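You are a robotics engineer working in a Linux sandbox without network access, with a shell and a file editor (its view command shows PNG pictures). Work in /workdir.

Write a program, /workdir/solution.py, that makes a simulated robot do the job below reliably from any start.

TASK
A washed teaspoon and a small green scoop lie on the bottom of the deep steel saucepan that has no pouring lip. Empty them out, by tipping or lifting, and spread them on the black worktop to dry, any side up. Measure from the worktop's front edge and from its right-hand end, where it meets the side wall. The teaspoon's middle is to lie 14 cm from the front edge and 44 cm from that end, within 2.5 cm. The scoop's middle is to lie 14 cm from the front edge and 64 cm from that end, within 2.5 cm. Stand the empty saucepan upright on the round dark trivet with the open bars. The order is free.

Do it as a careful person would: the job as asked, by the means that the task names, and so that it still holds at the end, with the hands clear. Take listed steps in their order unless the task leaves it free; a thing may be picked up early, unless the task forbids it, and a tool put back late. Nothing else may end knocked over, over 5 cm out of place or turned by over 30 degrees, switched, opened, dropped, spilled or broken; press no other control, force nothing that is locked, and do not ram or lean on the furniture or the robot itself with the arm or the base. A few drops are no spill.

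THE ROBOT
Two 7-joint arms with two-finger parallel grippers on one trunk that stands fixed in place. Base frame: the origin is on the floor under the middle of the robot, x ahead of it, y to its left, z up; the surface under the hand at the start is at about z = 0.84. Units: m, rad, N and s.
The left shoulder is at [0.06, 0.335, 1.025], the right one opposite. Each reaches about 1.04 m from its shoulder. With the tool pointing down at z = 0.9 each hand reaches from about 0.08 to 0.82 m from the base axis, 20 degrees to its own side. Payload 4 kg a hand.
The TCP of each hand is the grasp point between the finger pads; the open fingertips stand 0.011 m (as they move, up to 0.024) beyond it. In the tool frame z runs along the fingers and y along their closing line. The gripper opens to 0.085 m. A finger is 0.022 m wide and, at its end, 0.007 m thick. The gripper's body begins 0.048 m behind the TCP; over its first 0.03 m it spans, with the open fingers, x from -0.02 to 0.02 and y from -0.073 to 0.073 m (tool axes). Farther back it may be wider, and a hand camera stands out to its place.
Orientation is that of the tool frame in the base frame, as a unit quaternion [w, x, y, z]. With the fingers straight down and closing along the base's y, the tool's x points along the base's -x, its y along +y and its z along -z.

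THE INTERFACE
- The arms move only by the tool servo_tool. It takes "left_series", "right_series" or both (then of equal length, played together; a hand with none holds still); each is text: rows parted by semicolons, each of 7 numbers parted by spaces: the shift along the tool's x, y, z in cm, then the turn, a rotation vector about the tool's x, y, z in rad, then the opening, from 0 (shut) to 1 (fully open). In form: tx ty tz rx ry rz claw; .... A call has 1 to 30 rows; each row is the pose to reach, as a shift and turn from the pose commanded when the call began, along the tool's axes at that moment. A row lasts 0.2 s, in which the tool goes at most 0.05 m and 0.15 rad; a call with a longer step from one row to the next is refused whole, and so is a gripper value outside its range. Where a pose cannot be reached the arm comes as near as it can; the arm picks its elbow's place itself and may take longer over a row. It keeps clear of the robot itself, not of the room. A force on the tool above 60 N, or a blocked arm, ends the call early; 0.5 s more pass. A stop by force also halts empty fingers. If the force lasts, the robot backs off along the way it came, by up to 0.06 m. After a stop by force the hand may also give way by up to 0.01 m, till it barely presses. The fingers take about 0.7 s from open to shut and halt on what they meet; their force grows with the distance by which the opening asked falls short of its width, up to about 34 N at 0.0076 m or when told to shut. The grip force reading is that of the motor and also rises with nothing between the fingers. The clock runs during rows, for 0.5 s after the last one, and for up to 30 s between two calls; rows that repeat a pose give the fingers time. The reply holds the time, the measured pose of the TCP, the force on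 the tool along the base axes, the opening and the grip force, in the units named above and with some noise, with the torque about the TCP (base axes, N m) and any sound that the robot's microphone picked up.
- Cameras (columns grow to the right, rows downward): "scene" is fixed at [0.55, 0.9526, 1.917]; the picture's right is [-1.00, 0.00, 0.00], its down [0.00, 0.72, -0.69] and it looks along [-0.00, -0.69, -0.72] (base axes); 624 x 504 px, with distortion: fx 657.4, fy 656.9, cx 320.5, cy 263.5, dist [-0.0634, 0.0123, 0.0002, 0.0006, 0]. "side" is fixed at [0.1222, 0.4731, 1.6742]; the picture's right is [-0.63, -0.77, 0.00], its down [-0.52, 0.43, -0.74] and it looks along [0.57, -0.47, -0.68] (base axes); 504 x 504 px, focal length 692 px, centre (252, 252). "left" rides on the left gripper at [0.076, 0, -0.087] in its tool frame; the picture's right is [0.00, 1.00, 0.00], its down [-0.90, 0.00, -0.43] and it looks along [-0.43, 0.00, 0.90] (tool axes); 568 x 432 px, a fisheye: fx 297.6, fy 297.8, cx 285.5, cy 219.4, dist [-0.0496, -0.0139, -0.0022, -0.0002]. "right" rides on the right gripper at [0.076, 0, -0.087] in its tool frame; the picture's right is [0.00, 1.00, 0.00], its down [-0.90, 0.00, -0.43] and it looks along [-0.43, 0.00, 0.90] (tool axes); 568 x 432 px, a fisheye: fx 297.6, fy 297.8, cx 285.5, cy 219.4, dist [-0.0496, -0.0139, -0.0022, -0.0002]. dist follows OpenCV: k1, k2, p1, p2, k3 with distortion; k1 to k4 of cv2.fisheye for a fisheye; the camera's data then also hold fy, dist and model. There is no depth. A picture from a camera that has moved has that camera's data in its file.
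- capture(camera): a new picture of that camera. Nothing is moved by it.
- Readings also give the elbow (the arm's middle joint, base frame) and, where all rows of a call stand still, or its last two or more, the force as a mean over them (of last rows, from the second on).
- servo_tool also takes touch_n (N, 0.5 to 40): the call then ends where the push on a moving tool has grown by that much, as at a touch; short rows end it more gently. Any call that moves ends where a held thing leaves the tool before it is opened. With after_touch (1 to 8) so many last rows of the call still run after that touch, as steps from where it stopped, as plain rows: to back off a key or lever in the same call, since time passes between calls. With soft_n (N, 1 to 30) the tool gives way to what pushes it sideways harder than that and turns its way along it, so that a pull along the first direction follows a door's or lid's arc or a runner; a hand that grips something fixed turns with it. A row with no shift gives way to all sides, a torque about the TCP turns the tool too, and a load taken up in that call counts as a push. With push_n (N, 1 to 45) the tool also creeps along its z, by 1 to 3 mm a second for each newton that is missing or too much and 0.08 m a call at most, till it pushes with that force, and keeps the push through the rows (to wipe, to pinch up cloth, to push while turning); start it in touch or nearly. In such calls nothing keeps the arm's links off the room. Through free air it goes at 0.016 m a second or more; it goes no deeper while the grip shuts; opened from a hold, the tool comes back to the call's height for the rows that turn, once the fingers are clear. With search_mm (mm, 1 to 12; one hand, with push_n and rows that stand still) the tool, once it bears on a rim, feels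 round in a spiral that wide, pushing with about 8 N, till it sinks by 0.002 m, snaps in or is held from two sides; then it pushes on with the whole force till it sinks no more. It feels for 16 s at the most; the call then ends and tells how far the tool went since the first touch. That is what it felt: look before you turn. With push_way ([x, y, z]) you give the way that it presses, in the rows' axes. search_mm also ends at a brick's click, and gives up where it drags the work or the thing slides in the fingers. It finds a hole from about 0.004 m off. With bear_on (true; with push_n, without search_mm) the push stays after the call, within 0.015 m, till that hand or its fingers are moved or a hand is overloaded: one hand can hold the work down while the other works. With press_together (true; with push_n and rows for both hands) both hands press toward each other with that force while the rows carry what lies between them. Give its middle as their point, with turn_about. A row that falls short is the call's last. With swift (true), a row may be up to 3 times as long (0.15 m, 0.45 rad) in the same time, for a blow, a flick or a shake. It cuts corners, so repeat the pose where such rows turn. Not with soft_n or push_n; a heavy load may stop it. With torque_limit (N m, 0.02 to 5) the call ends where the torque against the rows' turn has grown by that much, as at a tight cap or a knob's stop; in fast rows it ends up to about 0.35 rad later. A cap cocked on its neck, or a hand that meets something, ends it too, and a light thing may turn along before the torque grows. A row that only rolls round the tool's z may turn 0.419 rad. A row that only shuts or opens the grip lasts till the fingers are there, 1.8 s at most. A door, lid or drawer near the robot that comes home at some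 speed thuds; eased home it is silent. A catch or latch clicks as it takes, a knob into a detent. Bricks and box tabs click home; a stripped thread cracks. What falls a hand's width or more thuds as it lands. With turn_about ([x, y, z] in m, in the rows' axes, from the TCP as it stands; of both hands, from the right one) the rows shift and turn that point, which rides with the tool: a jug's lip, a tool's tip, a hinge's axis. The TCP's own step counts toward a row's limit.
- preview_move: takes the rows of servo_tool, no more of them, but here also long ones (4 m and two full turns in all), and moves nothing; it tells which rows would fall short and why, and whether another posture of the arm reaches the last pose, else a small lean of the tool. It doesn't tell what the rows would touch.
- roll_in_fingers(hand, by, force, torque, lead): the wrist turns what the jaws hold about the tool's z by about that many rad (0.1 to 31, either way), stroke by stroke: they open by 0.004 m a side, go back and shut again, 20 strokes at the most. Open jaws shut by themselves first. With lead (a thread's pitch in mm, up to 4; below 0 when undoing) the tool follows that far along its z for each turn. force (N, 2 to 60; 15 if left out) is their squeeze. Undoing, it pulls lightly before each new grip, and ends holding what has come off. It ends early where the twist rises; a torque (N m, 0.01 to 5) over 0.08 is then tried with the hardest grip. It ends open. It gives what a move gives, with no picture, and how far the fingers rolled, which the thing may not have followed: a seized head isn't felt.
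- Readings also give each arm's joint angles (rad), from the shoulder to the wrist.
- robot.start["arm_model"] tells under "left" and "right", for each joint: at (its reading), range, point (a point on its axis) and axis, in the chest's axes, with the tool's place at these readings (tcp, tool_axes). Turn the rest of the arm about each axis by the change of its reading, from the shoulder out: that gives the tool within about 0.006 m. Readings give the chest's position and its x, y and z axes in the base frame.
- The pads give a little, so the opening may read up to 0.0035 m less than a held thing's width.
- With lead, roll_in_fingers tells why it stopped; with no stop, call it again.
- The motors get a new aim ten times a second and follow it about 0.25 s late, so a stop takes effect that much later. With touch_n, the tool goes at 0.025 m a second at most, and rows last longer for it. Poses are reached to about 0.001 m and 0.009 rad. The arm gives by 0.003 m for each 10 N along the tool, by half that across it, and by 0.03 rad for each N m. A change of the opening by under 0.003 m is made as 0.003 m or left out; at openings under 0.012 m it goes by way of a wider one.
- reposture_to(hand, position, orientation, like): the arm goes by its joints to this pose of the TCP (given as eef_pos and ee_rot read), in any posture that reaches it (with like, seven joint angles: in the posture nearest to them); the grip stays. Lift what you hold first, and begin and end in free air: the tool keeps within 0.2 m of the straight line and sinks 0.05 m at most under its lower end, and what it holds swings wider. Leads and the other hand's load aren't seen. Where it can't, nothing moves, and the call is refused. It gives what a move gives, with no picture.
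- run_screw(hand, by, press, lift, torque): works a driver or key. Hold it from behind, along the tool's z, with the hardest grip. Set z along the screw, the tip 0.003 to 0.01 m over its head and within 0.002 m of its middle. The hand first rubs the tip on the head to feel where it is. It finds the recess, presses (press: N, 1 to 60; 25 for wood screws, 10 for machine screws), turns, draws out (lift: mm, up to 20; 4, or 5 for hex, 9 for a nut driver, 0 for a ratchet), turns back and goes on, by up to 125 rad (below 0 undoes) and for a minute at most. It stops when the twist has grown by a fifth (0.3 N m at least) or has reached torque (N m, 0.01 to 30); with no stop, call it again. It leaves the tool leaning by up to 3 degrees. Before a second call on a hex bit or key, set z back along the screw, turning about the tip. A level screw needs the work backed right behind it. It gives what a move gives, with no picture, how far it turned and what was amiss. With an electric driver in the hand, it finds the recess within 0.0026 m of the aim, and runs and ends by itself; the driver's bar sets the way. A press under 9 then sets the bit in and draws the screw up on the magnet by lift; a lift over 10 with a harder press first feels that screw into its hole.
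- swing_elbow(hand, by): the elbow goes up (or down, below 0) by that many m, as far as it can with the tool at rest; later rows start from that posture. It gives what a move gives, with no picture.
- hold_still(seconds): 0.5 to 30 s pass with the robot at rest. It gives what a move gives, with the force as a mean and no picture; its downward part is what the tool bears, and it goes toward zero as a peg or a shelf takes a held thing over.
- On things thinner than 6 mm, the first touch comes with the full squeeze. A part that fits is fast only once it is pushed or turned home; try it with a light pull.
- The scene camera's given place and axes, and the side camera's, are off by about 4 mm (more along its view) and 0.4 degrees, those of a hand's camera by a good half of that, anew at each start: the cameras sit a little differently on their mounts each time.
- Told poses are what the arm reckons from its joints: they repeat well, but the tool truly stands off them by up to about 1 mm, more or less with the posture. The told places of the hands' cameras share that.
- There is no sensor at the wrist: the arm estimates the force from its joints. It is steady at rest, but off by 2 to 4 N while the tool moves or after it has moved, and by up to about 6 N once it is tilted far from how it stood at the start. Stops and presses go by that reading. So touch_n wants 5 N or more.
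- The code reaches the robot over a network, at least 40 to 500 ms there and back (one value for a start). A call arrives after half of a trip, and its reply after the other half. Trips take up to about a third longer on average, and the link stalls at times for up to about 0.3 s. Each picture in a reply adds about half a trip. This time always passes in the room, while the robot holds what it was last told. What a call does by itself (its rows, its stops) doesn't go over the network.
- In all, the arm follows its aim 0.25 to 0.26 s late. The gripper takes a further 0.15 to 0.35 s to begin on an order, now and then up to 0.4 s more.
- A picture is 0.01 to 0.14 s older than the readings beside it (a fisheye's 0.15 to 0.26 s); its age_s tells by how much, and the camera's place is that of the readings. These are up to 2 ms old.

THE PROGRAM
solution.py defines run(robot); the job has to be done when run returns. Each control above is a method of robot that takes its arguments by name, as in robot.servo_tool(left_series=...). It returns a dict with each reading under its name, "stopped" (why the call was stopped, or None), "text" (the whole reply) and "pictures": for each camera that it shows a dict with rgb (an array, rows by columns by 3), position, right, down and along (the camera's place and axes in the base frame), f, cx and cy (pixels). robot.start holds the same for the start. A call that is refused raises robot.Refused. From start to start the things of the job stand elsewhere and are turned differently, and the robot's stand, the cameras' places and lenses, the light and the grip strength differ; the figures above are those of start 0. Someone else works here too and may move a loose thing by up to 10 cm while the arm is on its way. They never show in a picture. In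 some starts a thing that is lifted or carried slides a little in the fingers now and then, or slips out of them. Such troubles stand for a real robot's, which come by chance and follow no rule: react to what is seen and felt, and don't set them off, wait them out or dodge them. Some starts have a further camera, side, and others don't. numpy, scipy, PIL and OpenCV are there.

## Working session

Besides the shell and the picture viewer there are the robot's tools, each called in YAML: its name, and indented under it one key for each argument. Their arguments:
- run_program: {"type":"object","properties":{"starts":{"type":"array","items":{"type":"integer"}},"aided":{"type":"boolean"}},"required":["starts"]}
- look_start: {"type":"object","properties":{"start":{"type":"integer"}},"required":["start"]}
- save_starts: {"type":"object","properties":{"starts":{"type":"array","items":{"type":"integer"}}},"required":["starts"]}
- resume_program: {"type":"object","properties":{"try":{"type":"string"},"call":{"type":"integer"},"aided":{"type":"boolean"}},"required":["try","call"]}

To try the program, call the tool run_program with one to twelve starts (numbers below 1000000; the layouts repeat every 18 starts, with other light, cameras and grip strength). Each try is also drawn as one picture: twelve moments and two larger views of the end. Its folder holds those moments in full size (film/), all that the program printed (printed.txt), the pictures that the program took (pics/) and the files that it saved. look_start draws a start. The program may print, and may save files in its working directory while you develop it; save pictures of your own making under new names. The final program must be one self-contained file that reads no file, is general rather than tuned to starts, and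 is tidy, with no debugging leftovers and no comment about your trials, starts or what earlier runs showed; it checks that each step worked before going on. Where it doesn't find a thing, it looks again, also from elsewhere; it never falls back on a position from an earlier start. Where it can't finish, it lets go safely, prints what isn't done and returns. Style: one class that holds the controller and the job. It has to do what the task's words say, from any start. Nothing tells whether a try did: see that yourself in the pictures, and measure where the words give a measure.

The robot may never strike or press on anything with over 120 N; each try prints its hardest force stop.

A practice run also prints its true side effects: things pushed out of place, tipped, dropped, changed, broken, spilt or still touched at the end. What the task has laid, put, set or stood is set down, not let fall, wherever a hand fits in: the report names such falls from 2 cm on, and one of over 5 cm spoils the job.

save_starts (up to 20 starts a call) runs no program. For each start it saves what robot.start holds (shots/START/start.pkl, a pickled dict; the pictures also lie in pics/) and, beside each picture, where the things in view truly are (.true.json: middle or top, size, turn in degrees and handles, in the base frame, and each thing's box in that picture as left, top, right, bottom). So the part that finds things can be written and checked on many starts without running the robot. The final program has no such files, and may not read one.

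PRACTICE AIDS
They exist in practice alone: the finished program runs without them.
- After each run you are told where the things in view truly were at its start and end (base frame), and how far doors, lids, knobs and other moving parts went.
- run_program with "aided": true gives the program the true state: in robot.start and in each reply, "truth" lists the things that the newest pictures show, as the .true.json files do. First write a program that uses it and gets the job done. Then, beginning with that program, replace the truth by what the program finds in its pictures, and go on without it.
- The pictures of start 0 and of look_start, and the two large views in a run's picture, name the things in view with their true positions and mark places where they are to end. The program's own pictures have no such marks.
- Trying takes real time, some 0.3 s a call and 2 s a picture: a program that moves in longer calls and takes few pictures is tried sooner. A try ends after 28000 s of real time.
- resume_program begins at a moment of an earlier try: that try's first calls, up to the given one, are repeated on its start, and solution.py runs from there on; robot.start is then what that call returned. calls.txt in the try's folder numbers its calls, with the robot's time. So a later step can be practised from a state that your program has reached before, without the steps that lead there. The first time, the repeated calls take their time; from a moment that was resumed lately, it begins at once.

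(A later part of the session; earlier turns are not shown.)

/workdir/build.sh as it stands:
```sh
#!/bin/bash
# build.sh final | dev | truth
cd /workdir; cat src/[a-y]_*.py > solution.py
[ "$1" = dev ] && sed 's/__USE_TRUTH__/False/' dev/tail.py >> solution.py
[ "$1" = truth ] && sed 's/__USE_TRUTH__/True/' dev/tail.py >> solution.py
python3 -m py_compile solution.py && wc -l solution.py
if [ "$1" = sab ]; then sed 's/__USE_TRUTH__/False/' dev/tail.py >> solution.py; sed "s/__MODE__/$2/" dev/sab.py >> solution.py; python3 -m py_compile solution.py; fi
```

run_program:
  starts: [110,111,112,113,114,116,117]

```text
start 110: the program ran to its end; ended at 264 s after 102 calls; force stops 0; side effects: none; picture: runs/024_start110/film.png
truly, at the start (base frame, m): teaspoon middle [0.76, 0.1, 0.852], turned -90.0 degrees; black stone worktop top [0.74, 0.35, 0.84], turned -90.0 degrees; measuring scoop middle [0.71, 0.126, 0.854], turned -90.0 degrees; saucepan middle [0.823, 0.1, 0.889], turned 0.0 degrees; trivet middle [0.992, -0.262, 0.849], turned 172.0 degrees; kettle plug middle [0.526, -0.507, 1.028], turned 180.0 degrees; dish cloth middle [0.503, -0.388, 0.843], its own corners [[0.419, -0.298, 0.843], [0.413, -0.467, 0.843], [0.582, -0.474, 0.844], [0.587, -0.305, 0.843]], 100% lying open; side wall socket switch middle [0.572, -0.517, 1.04], turned to 0.0 degrees (shut 0.0, open 10.0); kettle base middle [0.67, -0.415, 0.852], turned -28.0 degrees
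truly, at the end (base frame, m): teaspoon middle [0.542, -0.102, 0.847], turned -91.0 degrees; black stone worktop top [0.74, 0.35, 0.84], turned -90.0 degrees; measuring scoop middle [0.541, 0.097, 0.849], turned 137.0 degrees; saucepan middle [0.909, -0.281, 0.907], turned -167.0 degrees; trivet middle [0.992, -0.262, 0.849], turned 172.0 degrees; kettle plug middle [0.526, -0.507, 1.028], turned 180.0 degrees; side wall socket switch middle [0.572, -0.517, 1.04], turned to 0.0 degrees (shut 0.0, open 10.0); dish cloth middle [0.503, -0.388, 0.843], its own corners [[0.419, -0.298, 0.843], [0.413, -0.467, 0.843], [0.582, -0.474, 0.844], [0.587, -0.305, 0.843]], 100% lying open; kettle base middle [0.67, -0.415, 0.852], turned -28.0 degrees; jar lid middle [0.695, 0.358, 0.943], turned -90.0 degrees; kettle cord middle [0.684, -0.509, 0.864]
truly, parts that move: side wall socket switch turns from 0 (shut) to 10 (open) degrees: 0 at the start, 0 to 0 on the way, 0 at the end; second drawer slides from 0 (shut) to 567 (open) mm: 0 at the start, 0 to 0 on the way, 0 at the end; left food cupboard door turns from 0 (shut) to 108 (open) degrees: 0 at the start, 0 to 0 on the way, 0 at the end
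All is in place.

start 111: the program ran to its end; ended at 248 s after 101 calls; force stops 0; side effects: none; picture: runs/024_start111/film.png
truly, at the start (base frame, m): teaspoon middle [0.71, 0.1, 0.852], turned -90.0 degrees; black stone worktop top [0.69, 0.35, 0.84], turned -90.0 degrees; measuring scoop middle [0.66, 0.126, 0.854], turned -90.0 degrees; saucepan middle [0.773, 0.1, 0.889], turned 0.0 degrees; trivet middle [0.856, -0.252, 0.849], turned -155.0 degrees; kettle plug middle [0.476, -0.507, 1.028], turned 180.0 degrees; side wall socket switch middle [0.522, -0.517, 1.04], turned to 0.0 degrees (shut 0.0, open 10.0); dish cloth middle [0.453, -0.388, 0.843], its own corners [[0.369, -0.298, 0.843], [0.363, -0.467, 0.843], [0.532, -0.474, 0.844], [0.537, -0.305, 0.843]], 100% lying open; kettle base middle [0.62, -0.415, 0.852], turned -28.0 degrees; jar lid middle [0.645, 0.358, 0.943], turned -90.0 degrees
truly, at the end (base frame, m): teaspoon middle [0.49, -0.1, 0.847], turned -86.0 degrees; black stone worktop top [0.69, 0.35, 0.84], turned -90.0 degrees; measuring scoop middle [0.489, 0.095, 0.849], turned 121.0 degrees; saucepan middle [0.773, -0.263, 0.907], turned -172.0 degrees; trivet middle [0.856, -0.252, 0.849], turned -155.0 degrees; kettle plug middle [0.476, -0.507, 1.028], turned 180.0 degrees; side wall socket switch middle [0.522, -0.517, 1.04], turned to 0.0 degrees (shut 0.0, open 10.0); dish cloth middle [0.453, -0.388, 0.843], its own corners [[0.369, -0.298, 0.843], [0.363, -0.467, 0.843], [0.532, -0.474, 0.844], [0.537, -0.305, 0.843]], 100% lying open; kettle base middle [0.62, -0.415, 0.852], turned -28.0 degrees; jar lid middle [0.645, 0.358, 0.943], turned -90.0 degrees; kettle cord middle [0.634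, -0.509, 0.864]; milk powder jar middle [0.645, 0.358, 0.894], turned -90.0 degrees
truly, parts that move: side wall socket switch turns from 0 (shut) to 10 (open) degrees: 0 at the start, 0 to 0 on the way, 0 at the end; top drawer slides from 0 (shut) to 567 (open) mm: 0 at the start, 0 to 0 on the way, 0 at the end; second drawer slides from 0 (shut) to 567 (open) mm: 0 at the start, 0 to 0 on the way, 0 at the end; left food cupboard door turns from 0 (shut) to 108 (open) degrees: 0 at the start, 0 to 0 on the way, 0 at the end
All is in place.

start 112: the program ran to its end; ended at 267 s after 102 calls; force stops 0; side effects: none; picture: runs/024_start112/film.png
truly, at the start (base frame, m): teaspoon middle [0.76, 0.1, 0.852], turned -90.0 degrees; black stone worktop top [0.74, 0.35, 0.84], turned -90.0 degrees; measuring scoop middle [0.71, 0.126, 0.854], turned -90.0 degrees; saucepan middle [0.823, 0.1, 0.889], turned 0.0 degrees; trivet middle [0.677, -0.16, 0.849], turned 97.0 degrees; kettle plug middle [0.526, -0.507, 1.028], turned 180.0 degrees; dish cloth middle [0.503, -0.388, 0.843], its own corners [[0.419, -0.298, 0.843], [0.413, -0.467, 0.843], [0.582, -0.474, 0.844], [0.587, -0.305, 0.843]], 100% lying open; side wall socket switch middle [0.572, -0.517, 1.04], turned to 0.0 degrees (shut 0.0, open 10.0)
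truly, at the end (base frame, m): teaspoon middle [0.542, -0.094, 0.847], turned -88.0 degrees; black stone worktop top [0.74, 0.35, 0.84], turned -90.0 degrees; measuring scoop middle [0.545, 0.101, 0.849], turned 124.0 degrees; saucepan middle [0.594, -0.166, 0.907], turned -175.0 degrees; trivet middle [0.677, -0.16, 0.849], turned 97.0 degrees; kettle plug middle [0.526, -0.507, 1.028], turned 180.0 degrees; side wall socket switch middle [0.572, -0.517, 1.04], turned to 0.0 degrees (shut 0.0, open 10.0); dish cloth middle [0.503, -0.388, 0.843], its own corners [[0.419, -0.298, 0.843], [0.413, -0.467, 0.843], [0.582, -0.474, 0.844], [0.587, -0.305, 0.843]], 100% lying open; kettle base middle [0.67, -0.415, 0.852], turned -28.0 degrees; jar lid middle [0.695, 0.358, 0.943], turned -90.0 degrees; kettle cord middle [0.684, -0.509, 0.864]
truly, parts that move: side wall socket switch turns from 0 (shut) to 10 (open) degrees: 0 at the start, 0 to 0 on the way, 0 at the end
All is in place.

start 113: the program ran to its end; ended at 248 s after 101 calls; force stops 0; side effects: none; picture: runs/024_start113/film.png
truly, at the start (base frame, m): teaspoon middle [0.76, 0.1, 0.852], turned -90.0 degrees; black stone worktop top [0.74, 0.35, 0.84], turned -90.0 degrees; measuring scoop middle [0.71, 0.126, 0.854], turned -90.0 degrees; saucepan middle [0.823, 0.1, 0.889], turned 0.0 degrees; trivet middle [0.887, -0.171, 0.849], turned 25.0 degrees; dish cloth middle [0.503, -0.387, 0.843], its own corners [[0.419, -0.298, 0.843], [0.414, -0.466, 0.843], [0.582, -0.474, 0.844], [0.587, -0.305, 0.843]], 100% lying open; jar lid middle [0.695, 0.358, 0.943], turned -90.0 degrees; kettle plug middle [0.526, -0.507, 1.028], turned -180.0 degrees; side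 wall socket switch middle [0.572, -0.517, 1.04], turned to 0.0 degrees (shut 0.0, open 10.0); milk powder jar middle [0.695, 0.358, 0.894], turned -90.0 degrees; kettle base middle [0.67, -0.415, 0.852], turned -28.0 degrees
truly, at the end (base frame, m): teaspoon middle [0.539, -0.092, 0.847], turned -109.0 degrees; black stone worktop top [0.74, 0.35, 0.84], turned -90.0 degrees; measuring scoop middle [0.549, 0.11, 0.849], turned 145.0 degrees; saucepan middle [0.804, -0.177, 0.907], turned -175.0 degrees; trivet middle [0.887, -0.171, 0.849], turned 25.0 degrees; kettle plug middle [0.526, -0.507, 1.028], turned -180.0 degrees; side wall socket switch middle [0.572, -0.517, 1.04], turned to 0.0 degrees (shut 0.0, open 10.0); dish cloth middle [0.503, -0.387, 0.843], its own corners [[0.419, -0.298, 0.843], [0.414, -0.466, 0.843], [0.582, -0.474, 0.844], [0.587, -0.305, 0.843]], 100% lying open; kettle base middle [0.67, -0.415, 0.852], turned -28.0 degrees; jar lid middle [0.695, 0.358, 0.943], turned -90.0 degrees
truly, parts that move: side wall socket switch turns from 0 (shut) to 10 (open) degrees: 0 at the start, 0 to 0 on the way, 0 at the end; top drawer slides from 0 (shut) to 567 (open) mm: 0 at the start, 0 to 0 on the way, 0 at the end; left food cupboard door turns from 0 (shut) to 108 (open) degrees: 0 at the start, 0 to 0 on the way, 0 at the end
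All is in place.

start 114: the program ran to its end; ended at 240 s after 101 calls; force stops 0; side effects: none; picture: runs/024_start114/film.png
truly, at the start (base frame, m): teaspoon middle [0.76, 0.15, 0.852], turned -90.0 degrees; black stone worktop top [0.74, 0.4, 0.84], turned -90.0 degrees; measuring scoop middle [0.71, 0.176, 0.854], turned -90.0 degrees; saucepan middle [0.823, 0.15, 0.889], turned 0.0 degrees; trivet middle [0.992, -0.082, 0.849], turned 152.0 degrees; kettle plug middle [0.526, -0.457, 1.028], turned 180.0 degrees; jar lid middle [0.695, 0.408, 0.943], turned -90.0 degrees; dish cloth middle [0.503, -0.338, 0.843], its own corners [[0.419, -0.248, 0.843], [0.413, -0.417, 0.843], [0.582, -0.424, 0.844], [0.587, -0.255, 0.843]], 100% lying open; side wall socket switch middle [0.572, -0.467, 1.04], turned to 0.0 degrees (shut 0.0, open 10.0); milk powder jar middle [0.695, 0.408, 0.894], turned -90.0 degrees
truly, at the end (base frame, m): teaspoon middle [0.542, -0.049, 0.847], turned -91.0 degrees; black stone worktop top [0.74, 0.4, 0.84], turned -90.0 degrees; measuring scoop middle [0.542, 0.15, 0.849], turned 136.0 degrees; saucepan middle [0.914, -0.109, 0.907], turned -160.0 degrees; trivet middle [0.992, -0.082, 0.849], turned 152.0 degrees; kettle plug middle [0.526, -0.457, 1.028], turned 180.0 degrees; side wall socket switch middle [0.572, -0.467, 1.04], turned to 0.0 degrees (shut 0.0, open 10.0); dish cloth middle [0.503, -0.338, 0.843], its own corners [[0.419, -0.248, 0.843], [0.413, -0.417, 0.843], [0.582, -0.424, 0.844], [0.587, -0.255, 0.843]], 100% lying open; kettle base middle [0.67, -0.365, 0.852], turned -28.0 degrees; jar lid middle [0.695, 0.408, 0.943], turned -90.0 degrees; kettle cord middle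 [0.684, -0.459, 0.864]
truly, parts that move: side wall socket switch turns from 0 (shut) to 10 (open) degrees: 0 at the start, 0 to 0 on the way, 0 at the end; top drawer slides from 0 (shut) to 567 (open) mm: 0 at the start, 0 to 0 on the way, 0 at the end; second drawer slides from 0 (shut) to 567 (open) mm: 0 at the start, 0 to 0 on the way, 0 at the end; left food cupboard door turns from 0 (shut) to 108 (open) degrees: 0 at the start, 0 to 0 on the way, 0 at the end
All is in place.

start 116: the program ran to its end; ended at 247 s after 99 calls; force stops 0; side effects: none; picture: runs/024_start116/film.png
truly, at the start (base frame, m): teaspoon middle [0.76, 0.15, 0.852], turned -90.0 degrees; black stone worktop top [0.74, 0.4, 0.84], turned -90.0 degrees; measuring scoop middle [0.71, 0.176, 0.854], turned -90.0 degrees; saucepan middle [0.823, 0.15, 0.889], turned 0.0 degrees; trivet middle [0.917, -0.173, 0.849], turned 123.0 degrees; jar lid middle [0.695, 0.408, 0.943], turned -90.0 degrees; kettle plug middle [0.526, -0.457, 1.028], turned 180.0 degrees; dish cloth middle [0.503, -0.338, 0.843], its own corners [[0.419, -0.248, 0.843], [0.413, -0.417, 0.843], [0.582, -0.424, 0.844], [0.587, -0.255, 0.843]], 100% lying open; milk powder jar middle [0.695, 0.408, 0.894], turned -90.0 degrees
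truly, at the end (base frame, m): teaspoon middle [0.541, -0.05, 0.847], turned -90.0 degrees; black stone worktop top [0.74, 0.4, 0.84], turned -90.0 degrees; measuring scoop middle [0.536, 0.154, 0.849], turned 134.0 degrees; saucepan middle [0.84, -0.198, 0.907], turned -159.0 degrees; trivet middle [0.917, -0.173, 0.849], turned 123.0 degrees; kettle plug middle [0.526, -0.457, 1.028], turned 180.0 degrees; side wall socket switch middle [0.572, -0.467, 1.04], turned to 0.0 degrees (shut 0.0, open 10.0); dish cloth middle [0.503, -0.338, 0.843], its own corners [[0.419, -0.248, 0.843], [0.413, -0.417, 0.843], [0.582, -0.424, 0.844], [0.587, -0.255, 0.843]], 100% lying open; kettle base middle [0.67, -0.365, 0.852], turned -28.0 degrees; jar lid middle [0.695, 0.408, 0.943], turned -90.0 degrees; kettle cord middle [0.684, -0.459, 0.864]
truly, parts that move: side wall socket switch turns from 0 (shut) to 10 (open) degrees: 0 at the start, 0 to 0 on the way, 0 at the end; top drawer slides from 0 (shut) to 567 (open) mm: 0 at the start, 0 to 0 on the way, 0 at the end; left food cupboard door turns from 0 (shut) to 108 (open) degrees: 0 at the start, 0 to 0 on the way, 0 at the end
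All is in place.

start 117: the program ran to its end; ended at 271 s after 118 calls; force stops 0; side effects: none; picture: runs/024_start117/film.png
truly, at the start (base frame, m): teaspoon middle [0.71, 0.15, 0.852], turned -90.0 degrees; black stone worktop top [0.69, 0.4, 0.84], turned -90.0 degrees; measuring scoop middle [0.66, 0.176, 0.854], turned -90.0 degrees; saucepan middle [0.773, 0.15, 0.889], turned 0.0 degrees; trivet middle [0.855, -0.224, 0.849], turned 66.0 degrees; kettle plug middle [0.476, -0.457, 1.028], turned 180.0 degrees; dish cloth middle [0.453, -0.338, 0.843], its own corners [[0.369, -0.248, 0.843], [0.363, -0.417, 0.843], [0.532, -0.424, 0.844], [0.537, -0.255, 0.843]], 100% lying open; side wall socket switch middle [0.522, -0.467, 1.04], turned to 0.0 degrees (shut 0.0, open 10.0)
truly, at the end (base frame, m): teaspoon middle [0.492, -0.049, 0.847], turned -89.0 degrees; black stone worktop top [0.69, 0.4, 0.84], turned -90.0 degrees; measuring scoop middle [0.492, 0.152, 0.849], turned -94.0 degrees; saucepan middle [0.772, -0.214, 0.907], turned 173.0 degrees; trivet middle [0.855, -0.224, 0.849], turned 66.0 degrees; kettle plug middle [0.476, -0.457, 1.028], turned 180.0 degrees; side wall socket switch middle [0.522, -0.467, 1.04], turned to 0.0 degrees (shut 0.0, open 10.0); dish cloth middle [0.453, -0.338, 0.843], its own corners [[0.369, -0.248, 0.843], [0.363, -0.417, 0.843], [0.532, -0.424, 0.844], [0.537, -0.255, 0.843]], 100% lying open; jar lid middle [0.645, 0.408, 0.943], turned -90.0 degrees; kettle base middle [0.62, -0.365, 0.852], turned -28.0 degrees; kettle cord middle [0.634, -0.459, 0.864]; milk powder jar middle [0.645, 0.408, 0.894], turned -90.0 degrees
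truly, parts that move: side wall socket switch turns from 0 (shut) to 10 (open) degrees: 0 at the start, 0 to 0 on the way, 0 at the end; top drawer slides from 0 (shut) to 567 (open) mm: 0 at the start, 0 to 0 on the way, 0 at the end; second drawer slides from 0 (shut) to 567 (open) mm: 0 at the start, 0 to 0 on the way, 0 at the end; left food cupboard door turns from 0 (shut) to 108 (open) degrees: 0 at the start, 0 to 0 on the way, 0 at the end
Trouble: the left hand fell short (stopped in row 4 (left hand): the held thing left the tool; the commanded pose is now the measured one).
All is in place.
```

```bash
cd /workdir && cp solution.py /workdir/dev/final_v1.py && ./build.sh dev && wc -l solution.py && cat dev/lg.py
```

```text
1477 solution.py
1477 solution.py
import sys,re
# lg.py run [from to] : compact log
f=f'/workdir/runs/{sys.argv[1]}/log.txt'; a,b=(int(sys.argv[2]),int(sys.argv[3])) if len(sys.argv)>3 else (None,None)
n=0
for l in open(f):
    l=l.rstrip(); m=re.match(r'(> )?#(\d+)',l)
    if m: n=int(m.group(2))
    l=re.sub(r'\s+',' ',l).replace('[ ','[').replace(' ]',']')
    if a is None:
        if l.startswith(('>','LET')): print(l[:110])
        elif l.startswith(' detect') and '#None' not in l:
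            l=re.sub(r'\[[^\]]*\] sure ','',l,count=1)[8:].replace('True err ','').replace('False err','?').replace('. ',' ').replace('.]',']').replace('-0 ','0 ').replace('teaspoon','sp').replace('scoop','sc').replace('trivet','tr').replace('None sure ? None','-').replace('check','ck')
            print(l,end='; ')
    elif a<=n<=b: print(l[:250])
print()
```

run_program:
  starts: [101]
  aided: true

```text
start 101: the program ran to its end; ended at 325 s after 132 calls; force stops 0; side effects: none; picture: runs/025_start101/film.png
truly, at the start (base frame, m): teaspoon middle [0.71, 0.15, 0.852], turned -90.0 degrees; black stone worktop top [0.69, 0.4, 0.84], turned -90.0 degrees; measuring scoop middle [0.66, 0.176, 0.854], turned -90.0 degrees; saucepan middle [0.773, 0.15, 0.889], turned 0.0 degrees; trivet middle [0.883, -0.148, 0.849], turned 148.0 degrees; jar lid middle [0.645, 0.408, 0.943], turned -90.0 degrees; kettle plug middle [0.476, -0.457, 1.028], turned 180.0 degrees; side wall socket switch middle [0.522, -0.467, 1.04], turned to 0.0 degrees (shut 0.0, open 10.0); dish cloth middle [0.453, -0.338, 0.843], its own corners [[0.369, -0.248, 0.843], [0.363, -0.417, 0.843], [0.532, -0.424, 0.844], [0.537, -0.255, 0.843]], 100% lying open; milk powder jar middle [0.645, 0.408, 0.894], turned -90.0 degrees
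truly, at the end (base frame, m): teaspoon middle [0.497, -0.046, 0.847], turned -92.0 degrees; black stone worktop top [0.69, 0.4, 0.84], turned -90.0 degrees; measuring scoop middle [0.5, 0.151, 0.849], turned -93.0 degrees; saucepan middle [0.802, -0.135, 0.907], turned 171.0 degrees; trivet middle [0.883, -0.148, 0.849], turned 148.0 degrees; kettle plug middle [0.476, -0.457, 1.028], turned 180.0 degrees; side wall socket switch middle [0.522, -0.467, 1.04], turned to 0.0 degrees (shut 0.0, open 10.0); dish cloth middle [0.453, -0.338, 0.843], its own corners [[0.369, -0.248, 0.843], [0.363, -0.417, 0.843], [0.532, -0.424, 0.844], [0.537, -0.255, 0.843]], 100% lying open; jar lid middle [0.645, 0.408, 0.943], turned -90.0 degrees; kettle base middle [0.62, -0.365, 0.852], turned -28.0 degrees; kettle cord middle [0.634, -0.459, 0.864]; milk powder jar middle [0.645, 0.408, 0.894], turned -90.0 degrees
truly, parts that move: side wall socket switch turns from 0 (shut) to 10 (open) degrees: 0 at the start, 0 to 0 on the way, 0 at the end; left food cupboard door turns from 0 (shut) to 108 (open) degrees: 0 at the start, 0 to 0 on the way, 0 at the end
Trouble: the right hand fell short (stopped in row 4 (right hand): the held thing left the tool; the commanded pose is now the measured one).
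Trouble: the pan is no longer where it was.
All is in place.
```

```bash
cd /workdir && ./build.sh final && cmp solution.py dev/final_v1.py; python3 dev/lg.py 025_start101; python3 dev/lg.py 025_start101 58 125 | sed -e 's/ q\[[^]]*\]//' | cut -c1-230
```

```text
1373 solution.py
tr #5 [-2 -3 0 -2]; pan #8 [0 0 3 -0]; PAN z0.840 tilt0/0; sp #8 [-3 -1 0 0]; sc #8 [-1 -1 0 -0]; > #8 fetch teaspoon/l tilt6 ln-6 o25 w7 gap12
ck #11 0.96 3; sp #11 [-2 0 0 0]; sp #24 [1 -5 0 -3]; pan #26 [0 -1 3 -0]; PAN z0.840 tilt0/0; sc #26 [-1 0 0 -0]; > #26 fetch scoop/l tilt12 ln12 o46 w28 gap7
ck #29 0.96 2; sc #29 [1 1 0 -1]; sc #42 [-1 -1 0 -1]; pan #44 [0 0 3 -1]; PAN z0.840 tilt0/0; tr #44 -; tr #47 [-1 -3 0 -2]; > #47 turn/l at-170 tilt12 by-147 to[0.69 0.15]
ck #51 0.98 3; ck #53 0.93 2; pan #64 [0 -1 3 1]; PAN z0.840 tilt0/0; tr #64 -; tr #67 [-2 -3 0 -2]; > #67 carry/r by-24
ck #70 0.98 1; ck #72 0.94 1; sag 8.5 t4 f0.839; tr #75 [-2 -3 0 -1]; > #76 STOP stopped in row 4 (right hand): the held thing left the tool; the commanded pose is now the measured
LET GO the right hand fell short (stopped in row 4 (right hand): the held thing left the tool; the commanded p
pan #81 [0 1 3 0]; PAN z0.840 tilt0/0; tr #81 -; tr #85 [-2 -2 0 -2]; > #85 carry/r by-24
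ck #88 0.09 14; LET GO the pan is no longer where it was
pan #92 [-1 -1 4 -0]; PAN z0.840 tilt0/0; tr #92 -; tr #96 [-1 -3 0 -2]; > #96 carry/r by-40
ck #99 0.96 2; ck #101 0.93 1; sag 0.5 t1 f0.881; tr #104 [-3 -3 0 -0]; sag 0.5 t0 f0.883; tr #106 [-3 -4 0 -1]; sag 0.5 t0 f0.884; tr #108 [-4 -2 0 0]; sag 0.2 t0 f0.884; tr #110 [-4 -2 0 1]; sag 1.0 t1 f0.882; tr #112 -; sag 1.8 t2 f0.876; tr #114 -; sag 1.5 t1 f0.88; tr #116 -; pan #123 [-2 -1 2 -0]; ring #123 0.15 [-124 -130]; ring #125 0.85 [2 -0]; PAN z0.858 tilt0/0; sp #129 [3 -3 0 3]; sc #131 [5 1 0 -0]; 
#58 t162.5 servo l 7 p[0.753 0.207 0.913] F[0.1 1.4 -5.] M[-0.08 0.1 0.11] w0.0036 g32.8 stopped in row 11 (left hand): the force on the tool changed by as muc
#59 t163.5 servo l p[0.753 0.207 0.912] F[1.6 0.1 1.] M[0.12 0.65 0.16] w0.0036 g33.4
#60 t165.6 servo l p[0.753 0.207 0.913] F[0.6 0.4 -2.7] M[-0.13 0.21 0.08] w0.036 g0.1
#61 t167.4 servo l p[0.751 0.206 0.98] F[-0.7 1.2 0.1] M[-0.13 0.02 -0.06] w0.036 g0.1
#62 t170.2 repos l p[0.655 0.185 1.036] F[0.2 -0.3 2.2] M[0.36 0.28 -0.03] w0.036 g0.0
#63 t172.0 servo l p[0.655 0.185 1.036] F[-0.1 -0.1 2.2] M[0.33 0.23 -0.03] w0.0852 g0.1
#64 snap left look/find eye[0.69 0.149 1.141] pan[0.623 0.11 0.889]y-149.0t0 trivet[0.883 -0.148 0.849]y148.0t0 teaspoon[0.497 -0.046 0.847]y-92.0t0 scoop[0.5 0.151 0.849]y-93.0t0
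 detect pan #64 [0.694 0.153 0.843] sure True err [-0. -1. 3. 1.]
 detect PAN z0.840 tilt0/0
 detect trivet #64 None sure False err None
#65 t176.5 repos l p[0.328 0.491 1.15] F[0.8 -0.2 -0.9] M[0.23 0.16 0.1] w0.0852 g0.0
#66 t179.9 repos r p[0.813 -0.165 1.002] F[-0.6 -0.1 -0.9] M[0.07 -0.12 0.1] w0.0852 g0.1
#67 snap right look/find eye[0.842 -0.157 1.113] pan[0.623 0.11 0.889]y-149.0t0 trivet[0.883 -0.148 0.849]y148.0t0 teaspoon[0.497 -0.046 0.847]y-92.0t0 scoop[0.5 0.151 0.849]y-93.0t0
 detect trivet #67 [0.886 -0.147 0.858] sure True err [-2. -3. 0. -2.]
> #67 carry/r by-24
#68 t184.7 repos r p[0.579 0.082 0.986] F[-0.4 1.4 -0.4] M[-0.01 0.12 -0.15] w0.0852 g0.1
#69 t186.2 servo r p[0.579 0.082 0.986] F[-0.4 1.5 -0.6] M[-0.02 0.11 -0.16] w0.0653 g0.1
#70 snap right carry_pan/carry_pan eye[0.572 0.078 1.101] pan[0.623 0.11 0.889]y-149.0t0 trivet[0.883 -0.148 0.849]y148.0t0 teaspoon[0.497 -0.046 0.847]y-92.0t0 scoop[0.5 0.151 0.849]y-93.0t0
 detect check #70 0.98 1
#71 t190.7 servo r 8 p[0.579 0.083 0.916] F[0.5 1.1 -0.6] M[-0.03 0.2 -0.12] w0.0653 g0.1
#72 snap right carry_pan/carry_pan eye[0.572 0.079 1.031] pan[0.623 0.11 0.889]y-149.0t0 trivet[0.883 -0.148 0.849]y148.0t0 teaspoon[0.497 -0.046 0.847]y-92.0t0 scoop[0.5 0.151 0.849]y-93.0t0
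 detect check #72 0.94 1
#73 t193.2 servo r p[0.579 0.083 0.916] F[0.4 1.2 -0.7] M[0. 0.16 -0.12] w0.0199 g36.0
#74 t195.6 servo r p[0.579 0.082 0.961] F[0.4 1.7 -3.] M[-0.27 0.26 -0.14] w0.0192 g36.9
#75 snap right carry_pan/carry_pan eye[0.572 0.079 1.075] pan[0.615 0.105 0.899]y-148.0t4 trivet[0.883 -0.148 0.849]y148.0t0 teaspoon[0.497 -0.046 0.847]y-92.0t0 scoop[0.5 0.151 0.849]y-93.0t0
 detect sag 8.5 t4 f0.839
 detect trivet #75 [0.886 -0.146 0.858] sure True err [-2. -3. 0. -1.]
#76 t198.2 servo r p[0.579 0.083 0.968] F[-0.9 1.5 0.3] M[-0.08 0.21 -0.24] w0.0 g30.0 stopped in row 4 (right hand): the held thing left the tool; the comma
> #76 STOP stopped in row 4 (right hand): the held thing left the tool; the commanded pose is now the measured one
LET GO the right hand fell short (stopped in row 4 (right hand): the held thing left the tool; the commanded pose is now the measured one)
#77 t199.5 hold_ r p[0.579 0.083 0.968] F[-0.8 1.3 0.1] M[-0.07 0.18 -0.2] w0.0 g29.4
#78 t201.2 servo r 20 p[0.58 0.082 0.99] F[-0.1 0.8 -0.9] M[0.12 0.16 -0.09] w0.0 g29.9
#79 t206.9 repos r p[0.373 -0.335 1.15] F[0.5 1.4 -0.6] M[-0.14 0.23 0.21] w0.0 g29.8
#80 t210.6 repos l p[0.655 0.187 1.047] F[-0.3 1. -0.4] M[-0.08 0.21 0.] w0.0852 g0.0
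#81 snap left look/find eye[0.679 0.144 1.151] pan[0.61 0.105 0.889]y-149.0t0 trivet[0.883 -0.148 0.849]y148.0t0 teaspoon[0.497 -0.046 0.847]y-92.0t0 scoop[0.5 0.151 0.849]y-93.0t0
 detect pan #81 [0.682 0.147 0.843] sure True err [-0. 1. 3. 0.]
 detect PAN z0.840 tilt0/0
 detect trivet #81 None sure False err None
#82 t216.2 repos l p[0.329 0.49 1.15] F[2. 1.3 -1.2] M[-0.06 0.4 0.15] w0.0852 g0.0
#83 t219.4 repos r p[0.811 -0.147 1.003] F[-1.5 1.5 0.7] M[-0.11 -0.03 0.] w0.0 g30.4
#84 t221.3 servo r p[0.811 -0.147 1.003] F[-1.6 1.5 0.8] M[-0.18 -0.07 0.05] w0.0852 g0.2
#85 snap right look/find eye[0.841 -0.146 1.114] pan[0.61 0.105 0.889]y-149.0t0 trivet[0.883 -0.148 0.849]y148.0t0 teaspoon[0.497 -0.046 0.847]y-92.0t0 scoop[0.5 0.151 0.849]y-93.0t0
 detect trivet #85 [0.886 -0.147 0.858] sure True err [-2. -2. 0. -2.]
> #85 carry/r by-24
#86 t226.2 repos r p[0.566 0.078 0.987] F[-0.1 1.4 -1.3] M[0.04 0.09 -0.19] w0.0852 g0.1
#87 t227.7 servo r p[0.566 0.078 0.986] F[-0.1 1.4 -1.2] M[0.04 0.14 -0.25] w0.0653 g0.1
#88 snap right carry_pan/carry_pan eye[0.559 0.074 1.101] pan[0.618 0.054 0.889]y-148.0t0 trivet[0.883 -0.148 0.849]y148.0t0 teaspoon[0.497 -0.046 0.847]y-92.0t0 scoop[0.5 0.151 0.849]y-93.0t0
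 detect check #88 0.09 14
LET GO the pan is no longer where it was
#89 t229.7 hold_ r p[0.566 0.078 0.986] F[-0.1 1.3 -1.1] M[0.03 0.15 -0.24] w0.0653 g0.1
#90 t234.8 repos r p[0.373 -0.334 1.15] F[-0.3 0.7 -1.4] M[-0.11 0.02 0.16] w0.0653 g0.1
#91 t237.6 repos l p[0.639 0.172 1.035] F[0.2 0. -1.5] M[0.08 0.22 0.] w0.0852 g0.1
#92 snap left look/find eye[0.682 0.147 1.14] pan[0.618 0.054 0.889]y-148.0t0 trivet[0.883 -0.148 0.849]y148.0t0 teaspoon[0.497 -0.046 0.847]y-92.0t0 scoop[0.5 0.151 0.849]y-93.0t0
 detect pan #92 [0.689 0.099 0.844] sure True err [-1. -1. 4. -0.]
 detect PAN z0.840 tilt0/0
 detect trivet #92 None sure False err None
#93 t242.3 repos l p[0.328 0.491 1.15] F[0.4 0.4 -2.7] M[0.06 0.11 -0.03] w0.0852 g0.1
#94 t245.8 repos r p[0.812 -0.167 1.003] F[0.3 0.2 -1.2] M[0.06 0.21 0.17] w0.0653 g0.0
#95 t247.3 servo r p[0.812 -0.167 1.003] F[0.3 0.2 -1.3] M[0.03 0.21 0.18] w0.0852 g0.0
#96 snap right look/find eye[0.841 -0.158 1.114] pan[0.618 0.054 0.889]y-148.0t0 trivet[0.883 -0.148 0.849]y148.0t0 teaspoon[0.497 -0.046 0.847]y-92.0t0 scoop[0.5 0.151 0.849]y-93.0t0
 detect trivet #96 [0.886 -0.146 0.858] sure True err [-1. -3. 0. -2.]
> #96 carry/r by-40
#97 t252.3 repos r p[0.574 0.028 0.986] F[-1. 0.3 -0.5] M[0.07 0.11 0.07] w0.0852 g0.2
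#98 t253.7 servo r p[0.574 0.028 0.987] F[-0.7 0. -0.3] M[0.15 0.2 0.] w0.0653 g0.0
#99 snap right carry_pan/carry_pan eye[0.567 0.024 1.101] pan[0.618 0.054 0.889]y-148.0t0 trivet[0.883 -0.148 0.849]y148.0t0 teaspoon[0.497 -0.046 0.847]y-92.0t0 scoop[0.5 0.151 0.849]y-93.0t0
 detect check #99 0.96 2
#100 t258.2 servo r 8 p[0.574 0.028 0.916] F[0.1 -0.2 -1.] M[0.14 0.1 -0.01] w0.0653 g0.1
#101 snap right carry_pan/carry_pan eye[0.567 0.024 1.03] pan[0.618 0.054 0.889]y-148.0t0 trivet[0.883 -0.148 0.849]y148.0t0 teaspoon[0.497 -0.046 0.847]y-92.0t0 scoop[0.5 0.151 0.849]y-93.0t0
 detect check #101 0.93 1
#102 t260.7 servo r p[0.574 0.028 0.916] F[0.2 0. -1.] M[0.09 0.12 -0.02] w0.0199 g36.2
#103 t263.9 servo r p[0.574 0.028 0.96] F[-0.3 0.3 -6.8] M[-0.3 0.65 0.] w0.0199 g36.4
#104 snap right carry_pan/carry_pan eye[0.566 0.024 1.074] pan[0.616 0.055 0.932]y-148.0t1 trivet[0.883 -0.148 0.849]y148.0t0 teaspoon[0.497 -0.046 0.847]y-92.0t0 scoop[0.5 0.151 0.849]y-93.0t0
 detect sag 0.5 t1 f0.881
 detect trivet #104 [0.887 -0.147 0.858] sure True err [-3. -3. 0. -0.]
#105 t266.7 servo r p[0.599 0.001 0.961] F[-1. 0.7 -5.9] M[-0.23 0.76 -0.13] w0.0199 g36.3
#106 snap right carry_pan/carry_pan eye[0.591 -0.002 1.075] pan[0.646 0.022 0.933]y-155.0t0 trivet[0.883 -0.148 0.849]y148.0t0 teaspoon[0.497 -0.046 0.847]y-92.0t0 scoop[0.5 0.151 0.849]y-93.0t0
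 detect sag 0.5 t0 f0.883
 detect trivet #106 [0.888 -0.146 0.858] sure True err [-3. -4. 0. -1.]
#107 t269.5 servo r p[0.627 -0.026 0.961] F[-0.8 0.7 -5.5] M[-0.22 0.8 0.] w0.0199 g35.8
#108 snap right carry_pan/carry_pan eye[0.618 -0.028 1.076] pan[0.675 -0.01 0.933]y-161.0t0 trivet[0.883 -0.148 0.849]y148.0t0 teaspoon[0.497 -0.046 0.847]y-92.0t0 scoop[0.5 0.151 0.849]y-93.0t0
 detect sag 0.5 t0 f0.884
 detect trivet #108 [0.887 -0.148 0.858] sure True err [-4. -2. 0. 0.]
#109 t272.2 servo r p[0.655 -0.051 0.962] F[-0.4 0.7 -5.3] M[-0.12 0.72 -0.01] w0.0199 g36.4
#110 snap right carry_pan/carry_pan eye[0.646 -0.053 1.076] pan[0.705 -0.041 0.934]y-168.0t0 trivet[0.883 -0.148 0.849]y148.0t0 teaspoon[0.497 -0.046 0.847]y-92.0t0 scoop[0.5 0.151 0.849]y-93.0t0
 detect sag 0.2 t0 f0.884
 detect trivet #110 [0.887 -0.148 0.858] sure True err [-4. -2. 0. 1.]
#111 t275.3 servo r p[0.685 -0.077 0.96] F[-0.4 1.5 -4.7] M[-0.16 0.88 -0.01] w0.0199 g36.3
#112 snap right carry_pan/carry_pan eye[0.677 -0.077 1.074] pan[0.736 -0.073 0.932]y-175.0t1 trivet[0.883 -0.148 0.849]y148.0t0 teaspoon[0.497 -0.046 0.847]y-92.0t0 scoop[0.5 0.151 0.849]y-93.0t0
 detect sag 1.0 t1 f0.882
 detect trivet #112 None sure False err None
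#113 t278.1 servo r p[0.719 -0.102 0.962] F[-1.3 2.2 -4.6] M[-0.11 0.72 -0.2] w0.0199 g36.6
#114 snap right carry_pan/carry_pan eye[0.708 -0.1 1.076] pan[0.768 -0.103 0.931]y179.0t2 trivet[0.883 -0.148 0.849]y148.0t0 teaspoon[0.497 -0.046 0.847]y-92.0t0 scoop[0.5 0.151 0.849]y-93.0t0
 detect sag 1.8 t2 f0.876
 detect trivet #114 None sure False err None
#115 t281.0 servo r p[0.752 -0.128 0.963] F[-0.5 1. -5.8] M[0.07 0.75 -0.04] w0.0199 g36.1
#116 snap right carry_pan/carry_pan eye[0.741 -0.125 1.077] pan[0.801 -0.135 0.932]y172.0t1 trivet[0.883 -0.148 0.849]y148.0t0 teaspoon[0.497 -0.046 0.847]y-92.0t0 scoop[0.5 0.151 0.849]y-93.0t0
 detect sag 1.5 t1 f0.88
 detect trivet #116 None sure False err None
#117 t286.5 servo r 7 p[0.753 -0.127 0.937] F[-1. 0.5 -1.5] M[0.17 0.46 0.12] w0.0199 g36.7 stopped in row 15 (right hand): the force on the tool changed by as mu
#118 t287.5 servo r p[0.753 -0.127 0.937] F[-0.5 0.3 2.3] M[0.11 0.22 0.01] w0.0199 g35.8
#119 t290.4 servo r p[0.752 -0.127 0.937] F[-1.8 0.1 2.3] M[0.02 0.27 -0.03] w0.0653 g0.1
#120 t292.9 servo r p[0.754 -0.128 1.002] F[-1.1 0.6 -0.1] M[0.05 0.15 -0.02] w0.0653 g0.1
#121 t297.1 repos r p[0.776 -0.176 1.025] F[-0.7 1. -0.2] M[-0.11 0.11 0.03] w0.0653 g0.0
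#122 t298.6 servo r p[0.776 -0.176 1.025] F[-0.7 1. -0.3] M[-0.12 0.1 0.02] w0.0852 g0.0
#123 snap right look/find eye[0.786 -0.173 1.139] pan[0.802 -0.135 0.907]y171.0t0 trivet[0.883 -0.148 0.849]y148.0t0 teaspoon[0.497 -0.046 0.847]y-92.0t0 scoop[0.5 0.151 0.849]y-93.0t0
 detect pan #123 [0.886 -0.147 0.86] sure True err [-2. -1. 2. -0.]
 detect ring #123 0.15 [-124. -130.]
#124 t303.4 repos r p[0.709 -0.195 1.] F[-0.2 -0.3 0.5] M[0.16 0.2 0.] w0.0852 g0.0
#125 snap right look/look_under eye[0.681 -0.202 1.112] pan[0.802 -0.135 0.907]y171.0t0 trivet[0.883 -0.148 0.849]y148.0t0 teaspoon[0.497 -0.046 0.847]y-92.0t0 scoop[0.5 0.151 0.849]y-93.0t0
 detect ring #125 0.85 [2. -0.]
 detect PAN z0.858 tilt0/0
```

```bash
cd /workdir && for d in runs/*; do n=$(cat $d/log.txt $d/printed.txt 2>/dev/null | grep -c "STOP.*left the tool"); m=$(grep -c "left the tool" $d/printed.txt); g=$(grep -o " w0.0[12][0-9]* g3[0-9.]*" $d/log.txt 2>/dev/null | tail -1); s=$(grep -o "sag [0-9.-]*" $d/log.txt 2>/dev/null | cut -d' ' -f2 | tr '\n' ' ' | cut -c1-90); echo "$(basename $d | sed 's/\(.*\)_start\(.*\)/\2 \1/') slips $n/$m $g | $s"; done | sort -n | awk '$2>=8'
```

```text
0 009 slips 0/0  | 
0 010 slips 0/0  | 
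0 011 slips 2/2  | 
1 012 slips 0/0  | 
1 014 slips 0/0  | 
1 015 slips 0/0  | 
1 016 slips 0/0  | 
1 017 slips 0/0  | 
1 018 slips 0/0  | 1.2 1.0 1.0 1.2 1.0 1.0 1.8 2.5 
2 012 slips 0/0  | 
3 018 slips 1/1  | 1.2 1.0 1.2 1.0 3.2 3.7 4.0 4.0 
4 019 slips 0/0  w0.02 g36.1 | 0.8 0.8 0.8 0.8 0.8 0.8 
5 019 slips 0/0  | 0.8 0.5 0.8 0.8 0.5 0.5 0.8 
5 020 slips 1/1  | 1.0 1.0 1.0 0.8 0.8 0.8 0.8 4.2 10.0 11.8 5.8 5.5 5.5 5.5 0.8 0.8 0.8 0.8 3.7 4.0 4.0 
6 018 slips 0/0  | 0.5 0.5 0.8 0.8 0.5 0.8 0.8 1.0 0.5 0.5 3.5 
7 019 slips 0/0  | 1.0 1.2 2.5 2.5 4.8 4.8 
7 020 slips 1/1  | 1.2 1.2 1.2 3.2 3.2 3.5 1.8 6.2 6.5 5.0 5.2 5.0 1.5 1.5 1.8 1.5 1.0 1.5 1.2 
8 019 slips 1/1  w0.0201 g36.4 | 0.8 1.0 1.2 1.0 1.0 0.8 0.8 0.5 
9 008 slips 0/0  | 
10 012 slips 0/0  | 
10 013 slips 0/0  | 
10 018 slips 0/0  w0.02 g32.1 | 0.8 0.8 0.5 0.8 0.2 0.5 0.0 1.8 1.8 
11 009 slips 0/0  | 
12 019 slips 0/0  w0.02 g33.7 | 4.5 4.5 4.5 4.5 4.5 4.2 4.2 4.5 
13 012 slips 0/0  | 
14 019 slips 0/0  w0.0196 g38.8 | 1.0 1.0 1.0 0.8 1.0 0.5 0.5 0.0 
15 021 slips 0/0  w0.0204 g37.1 | 1.0 0.8 1.0 1.0 0.8 0.8 
16 012 slips 0/0  | 
17 021 slips 0/0  | 1.0 1.0 1.0 0.8 1.2 2.0 2.5 2.2 
100 023 slips 0/0  | 
101 023 slips 0/2  | 
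101 025 slips 1/1  w0.0199 g35.8 | 8.5 0.5 0.5 0.5 0.2 1.0 1.8 1.5 
102 023 slips 0/0  | 
103 022 slips 0/0  | 
104 023 slips 0/0  | 
105 023 slips 0/0  | 
106 022 slips 0/0  | 
107 023 slips 0/0  | 
108 023 slips 0/0  | 
109 023 slips 0/0  | 
110 024 slips 0/0  | 
111 024 slips 0/0  | 
112 024 slips 0/0  | 
113 024 slips 0/0  | 
114 024 slips 0/0  | 
115 022 slips 0/0  | 
116 024 slips 0/0  | 
117 024 slips 0/1  | grep: runs/002_start16/printed.txt: No such file or directory
```

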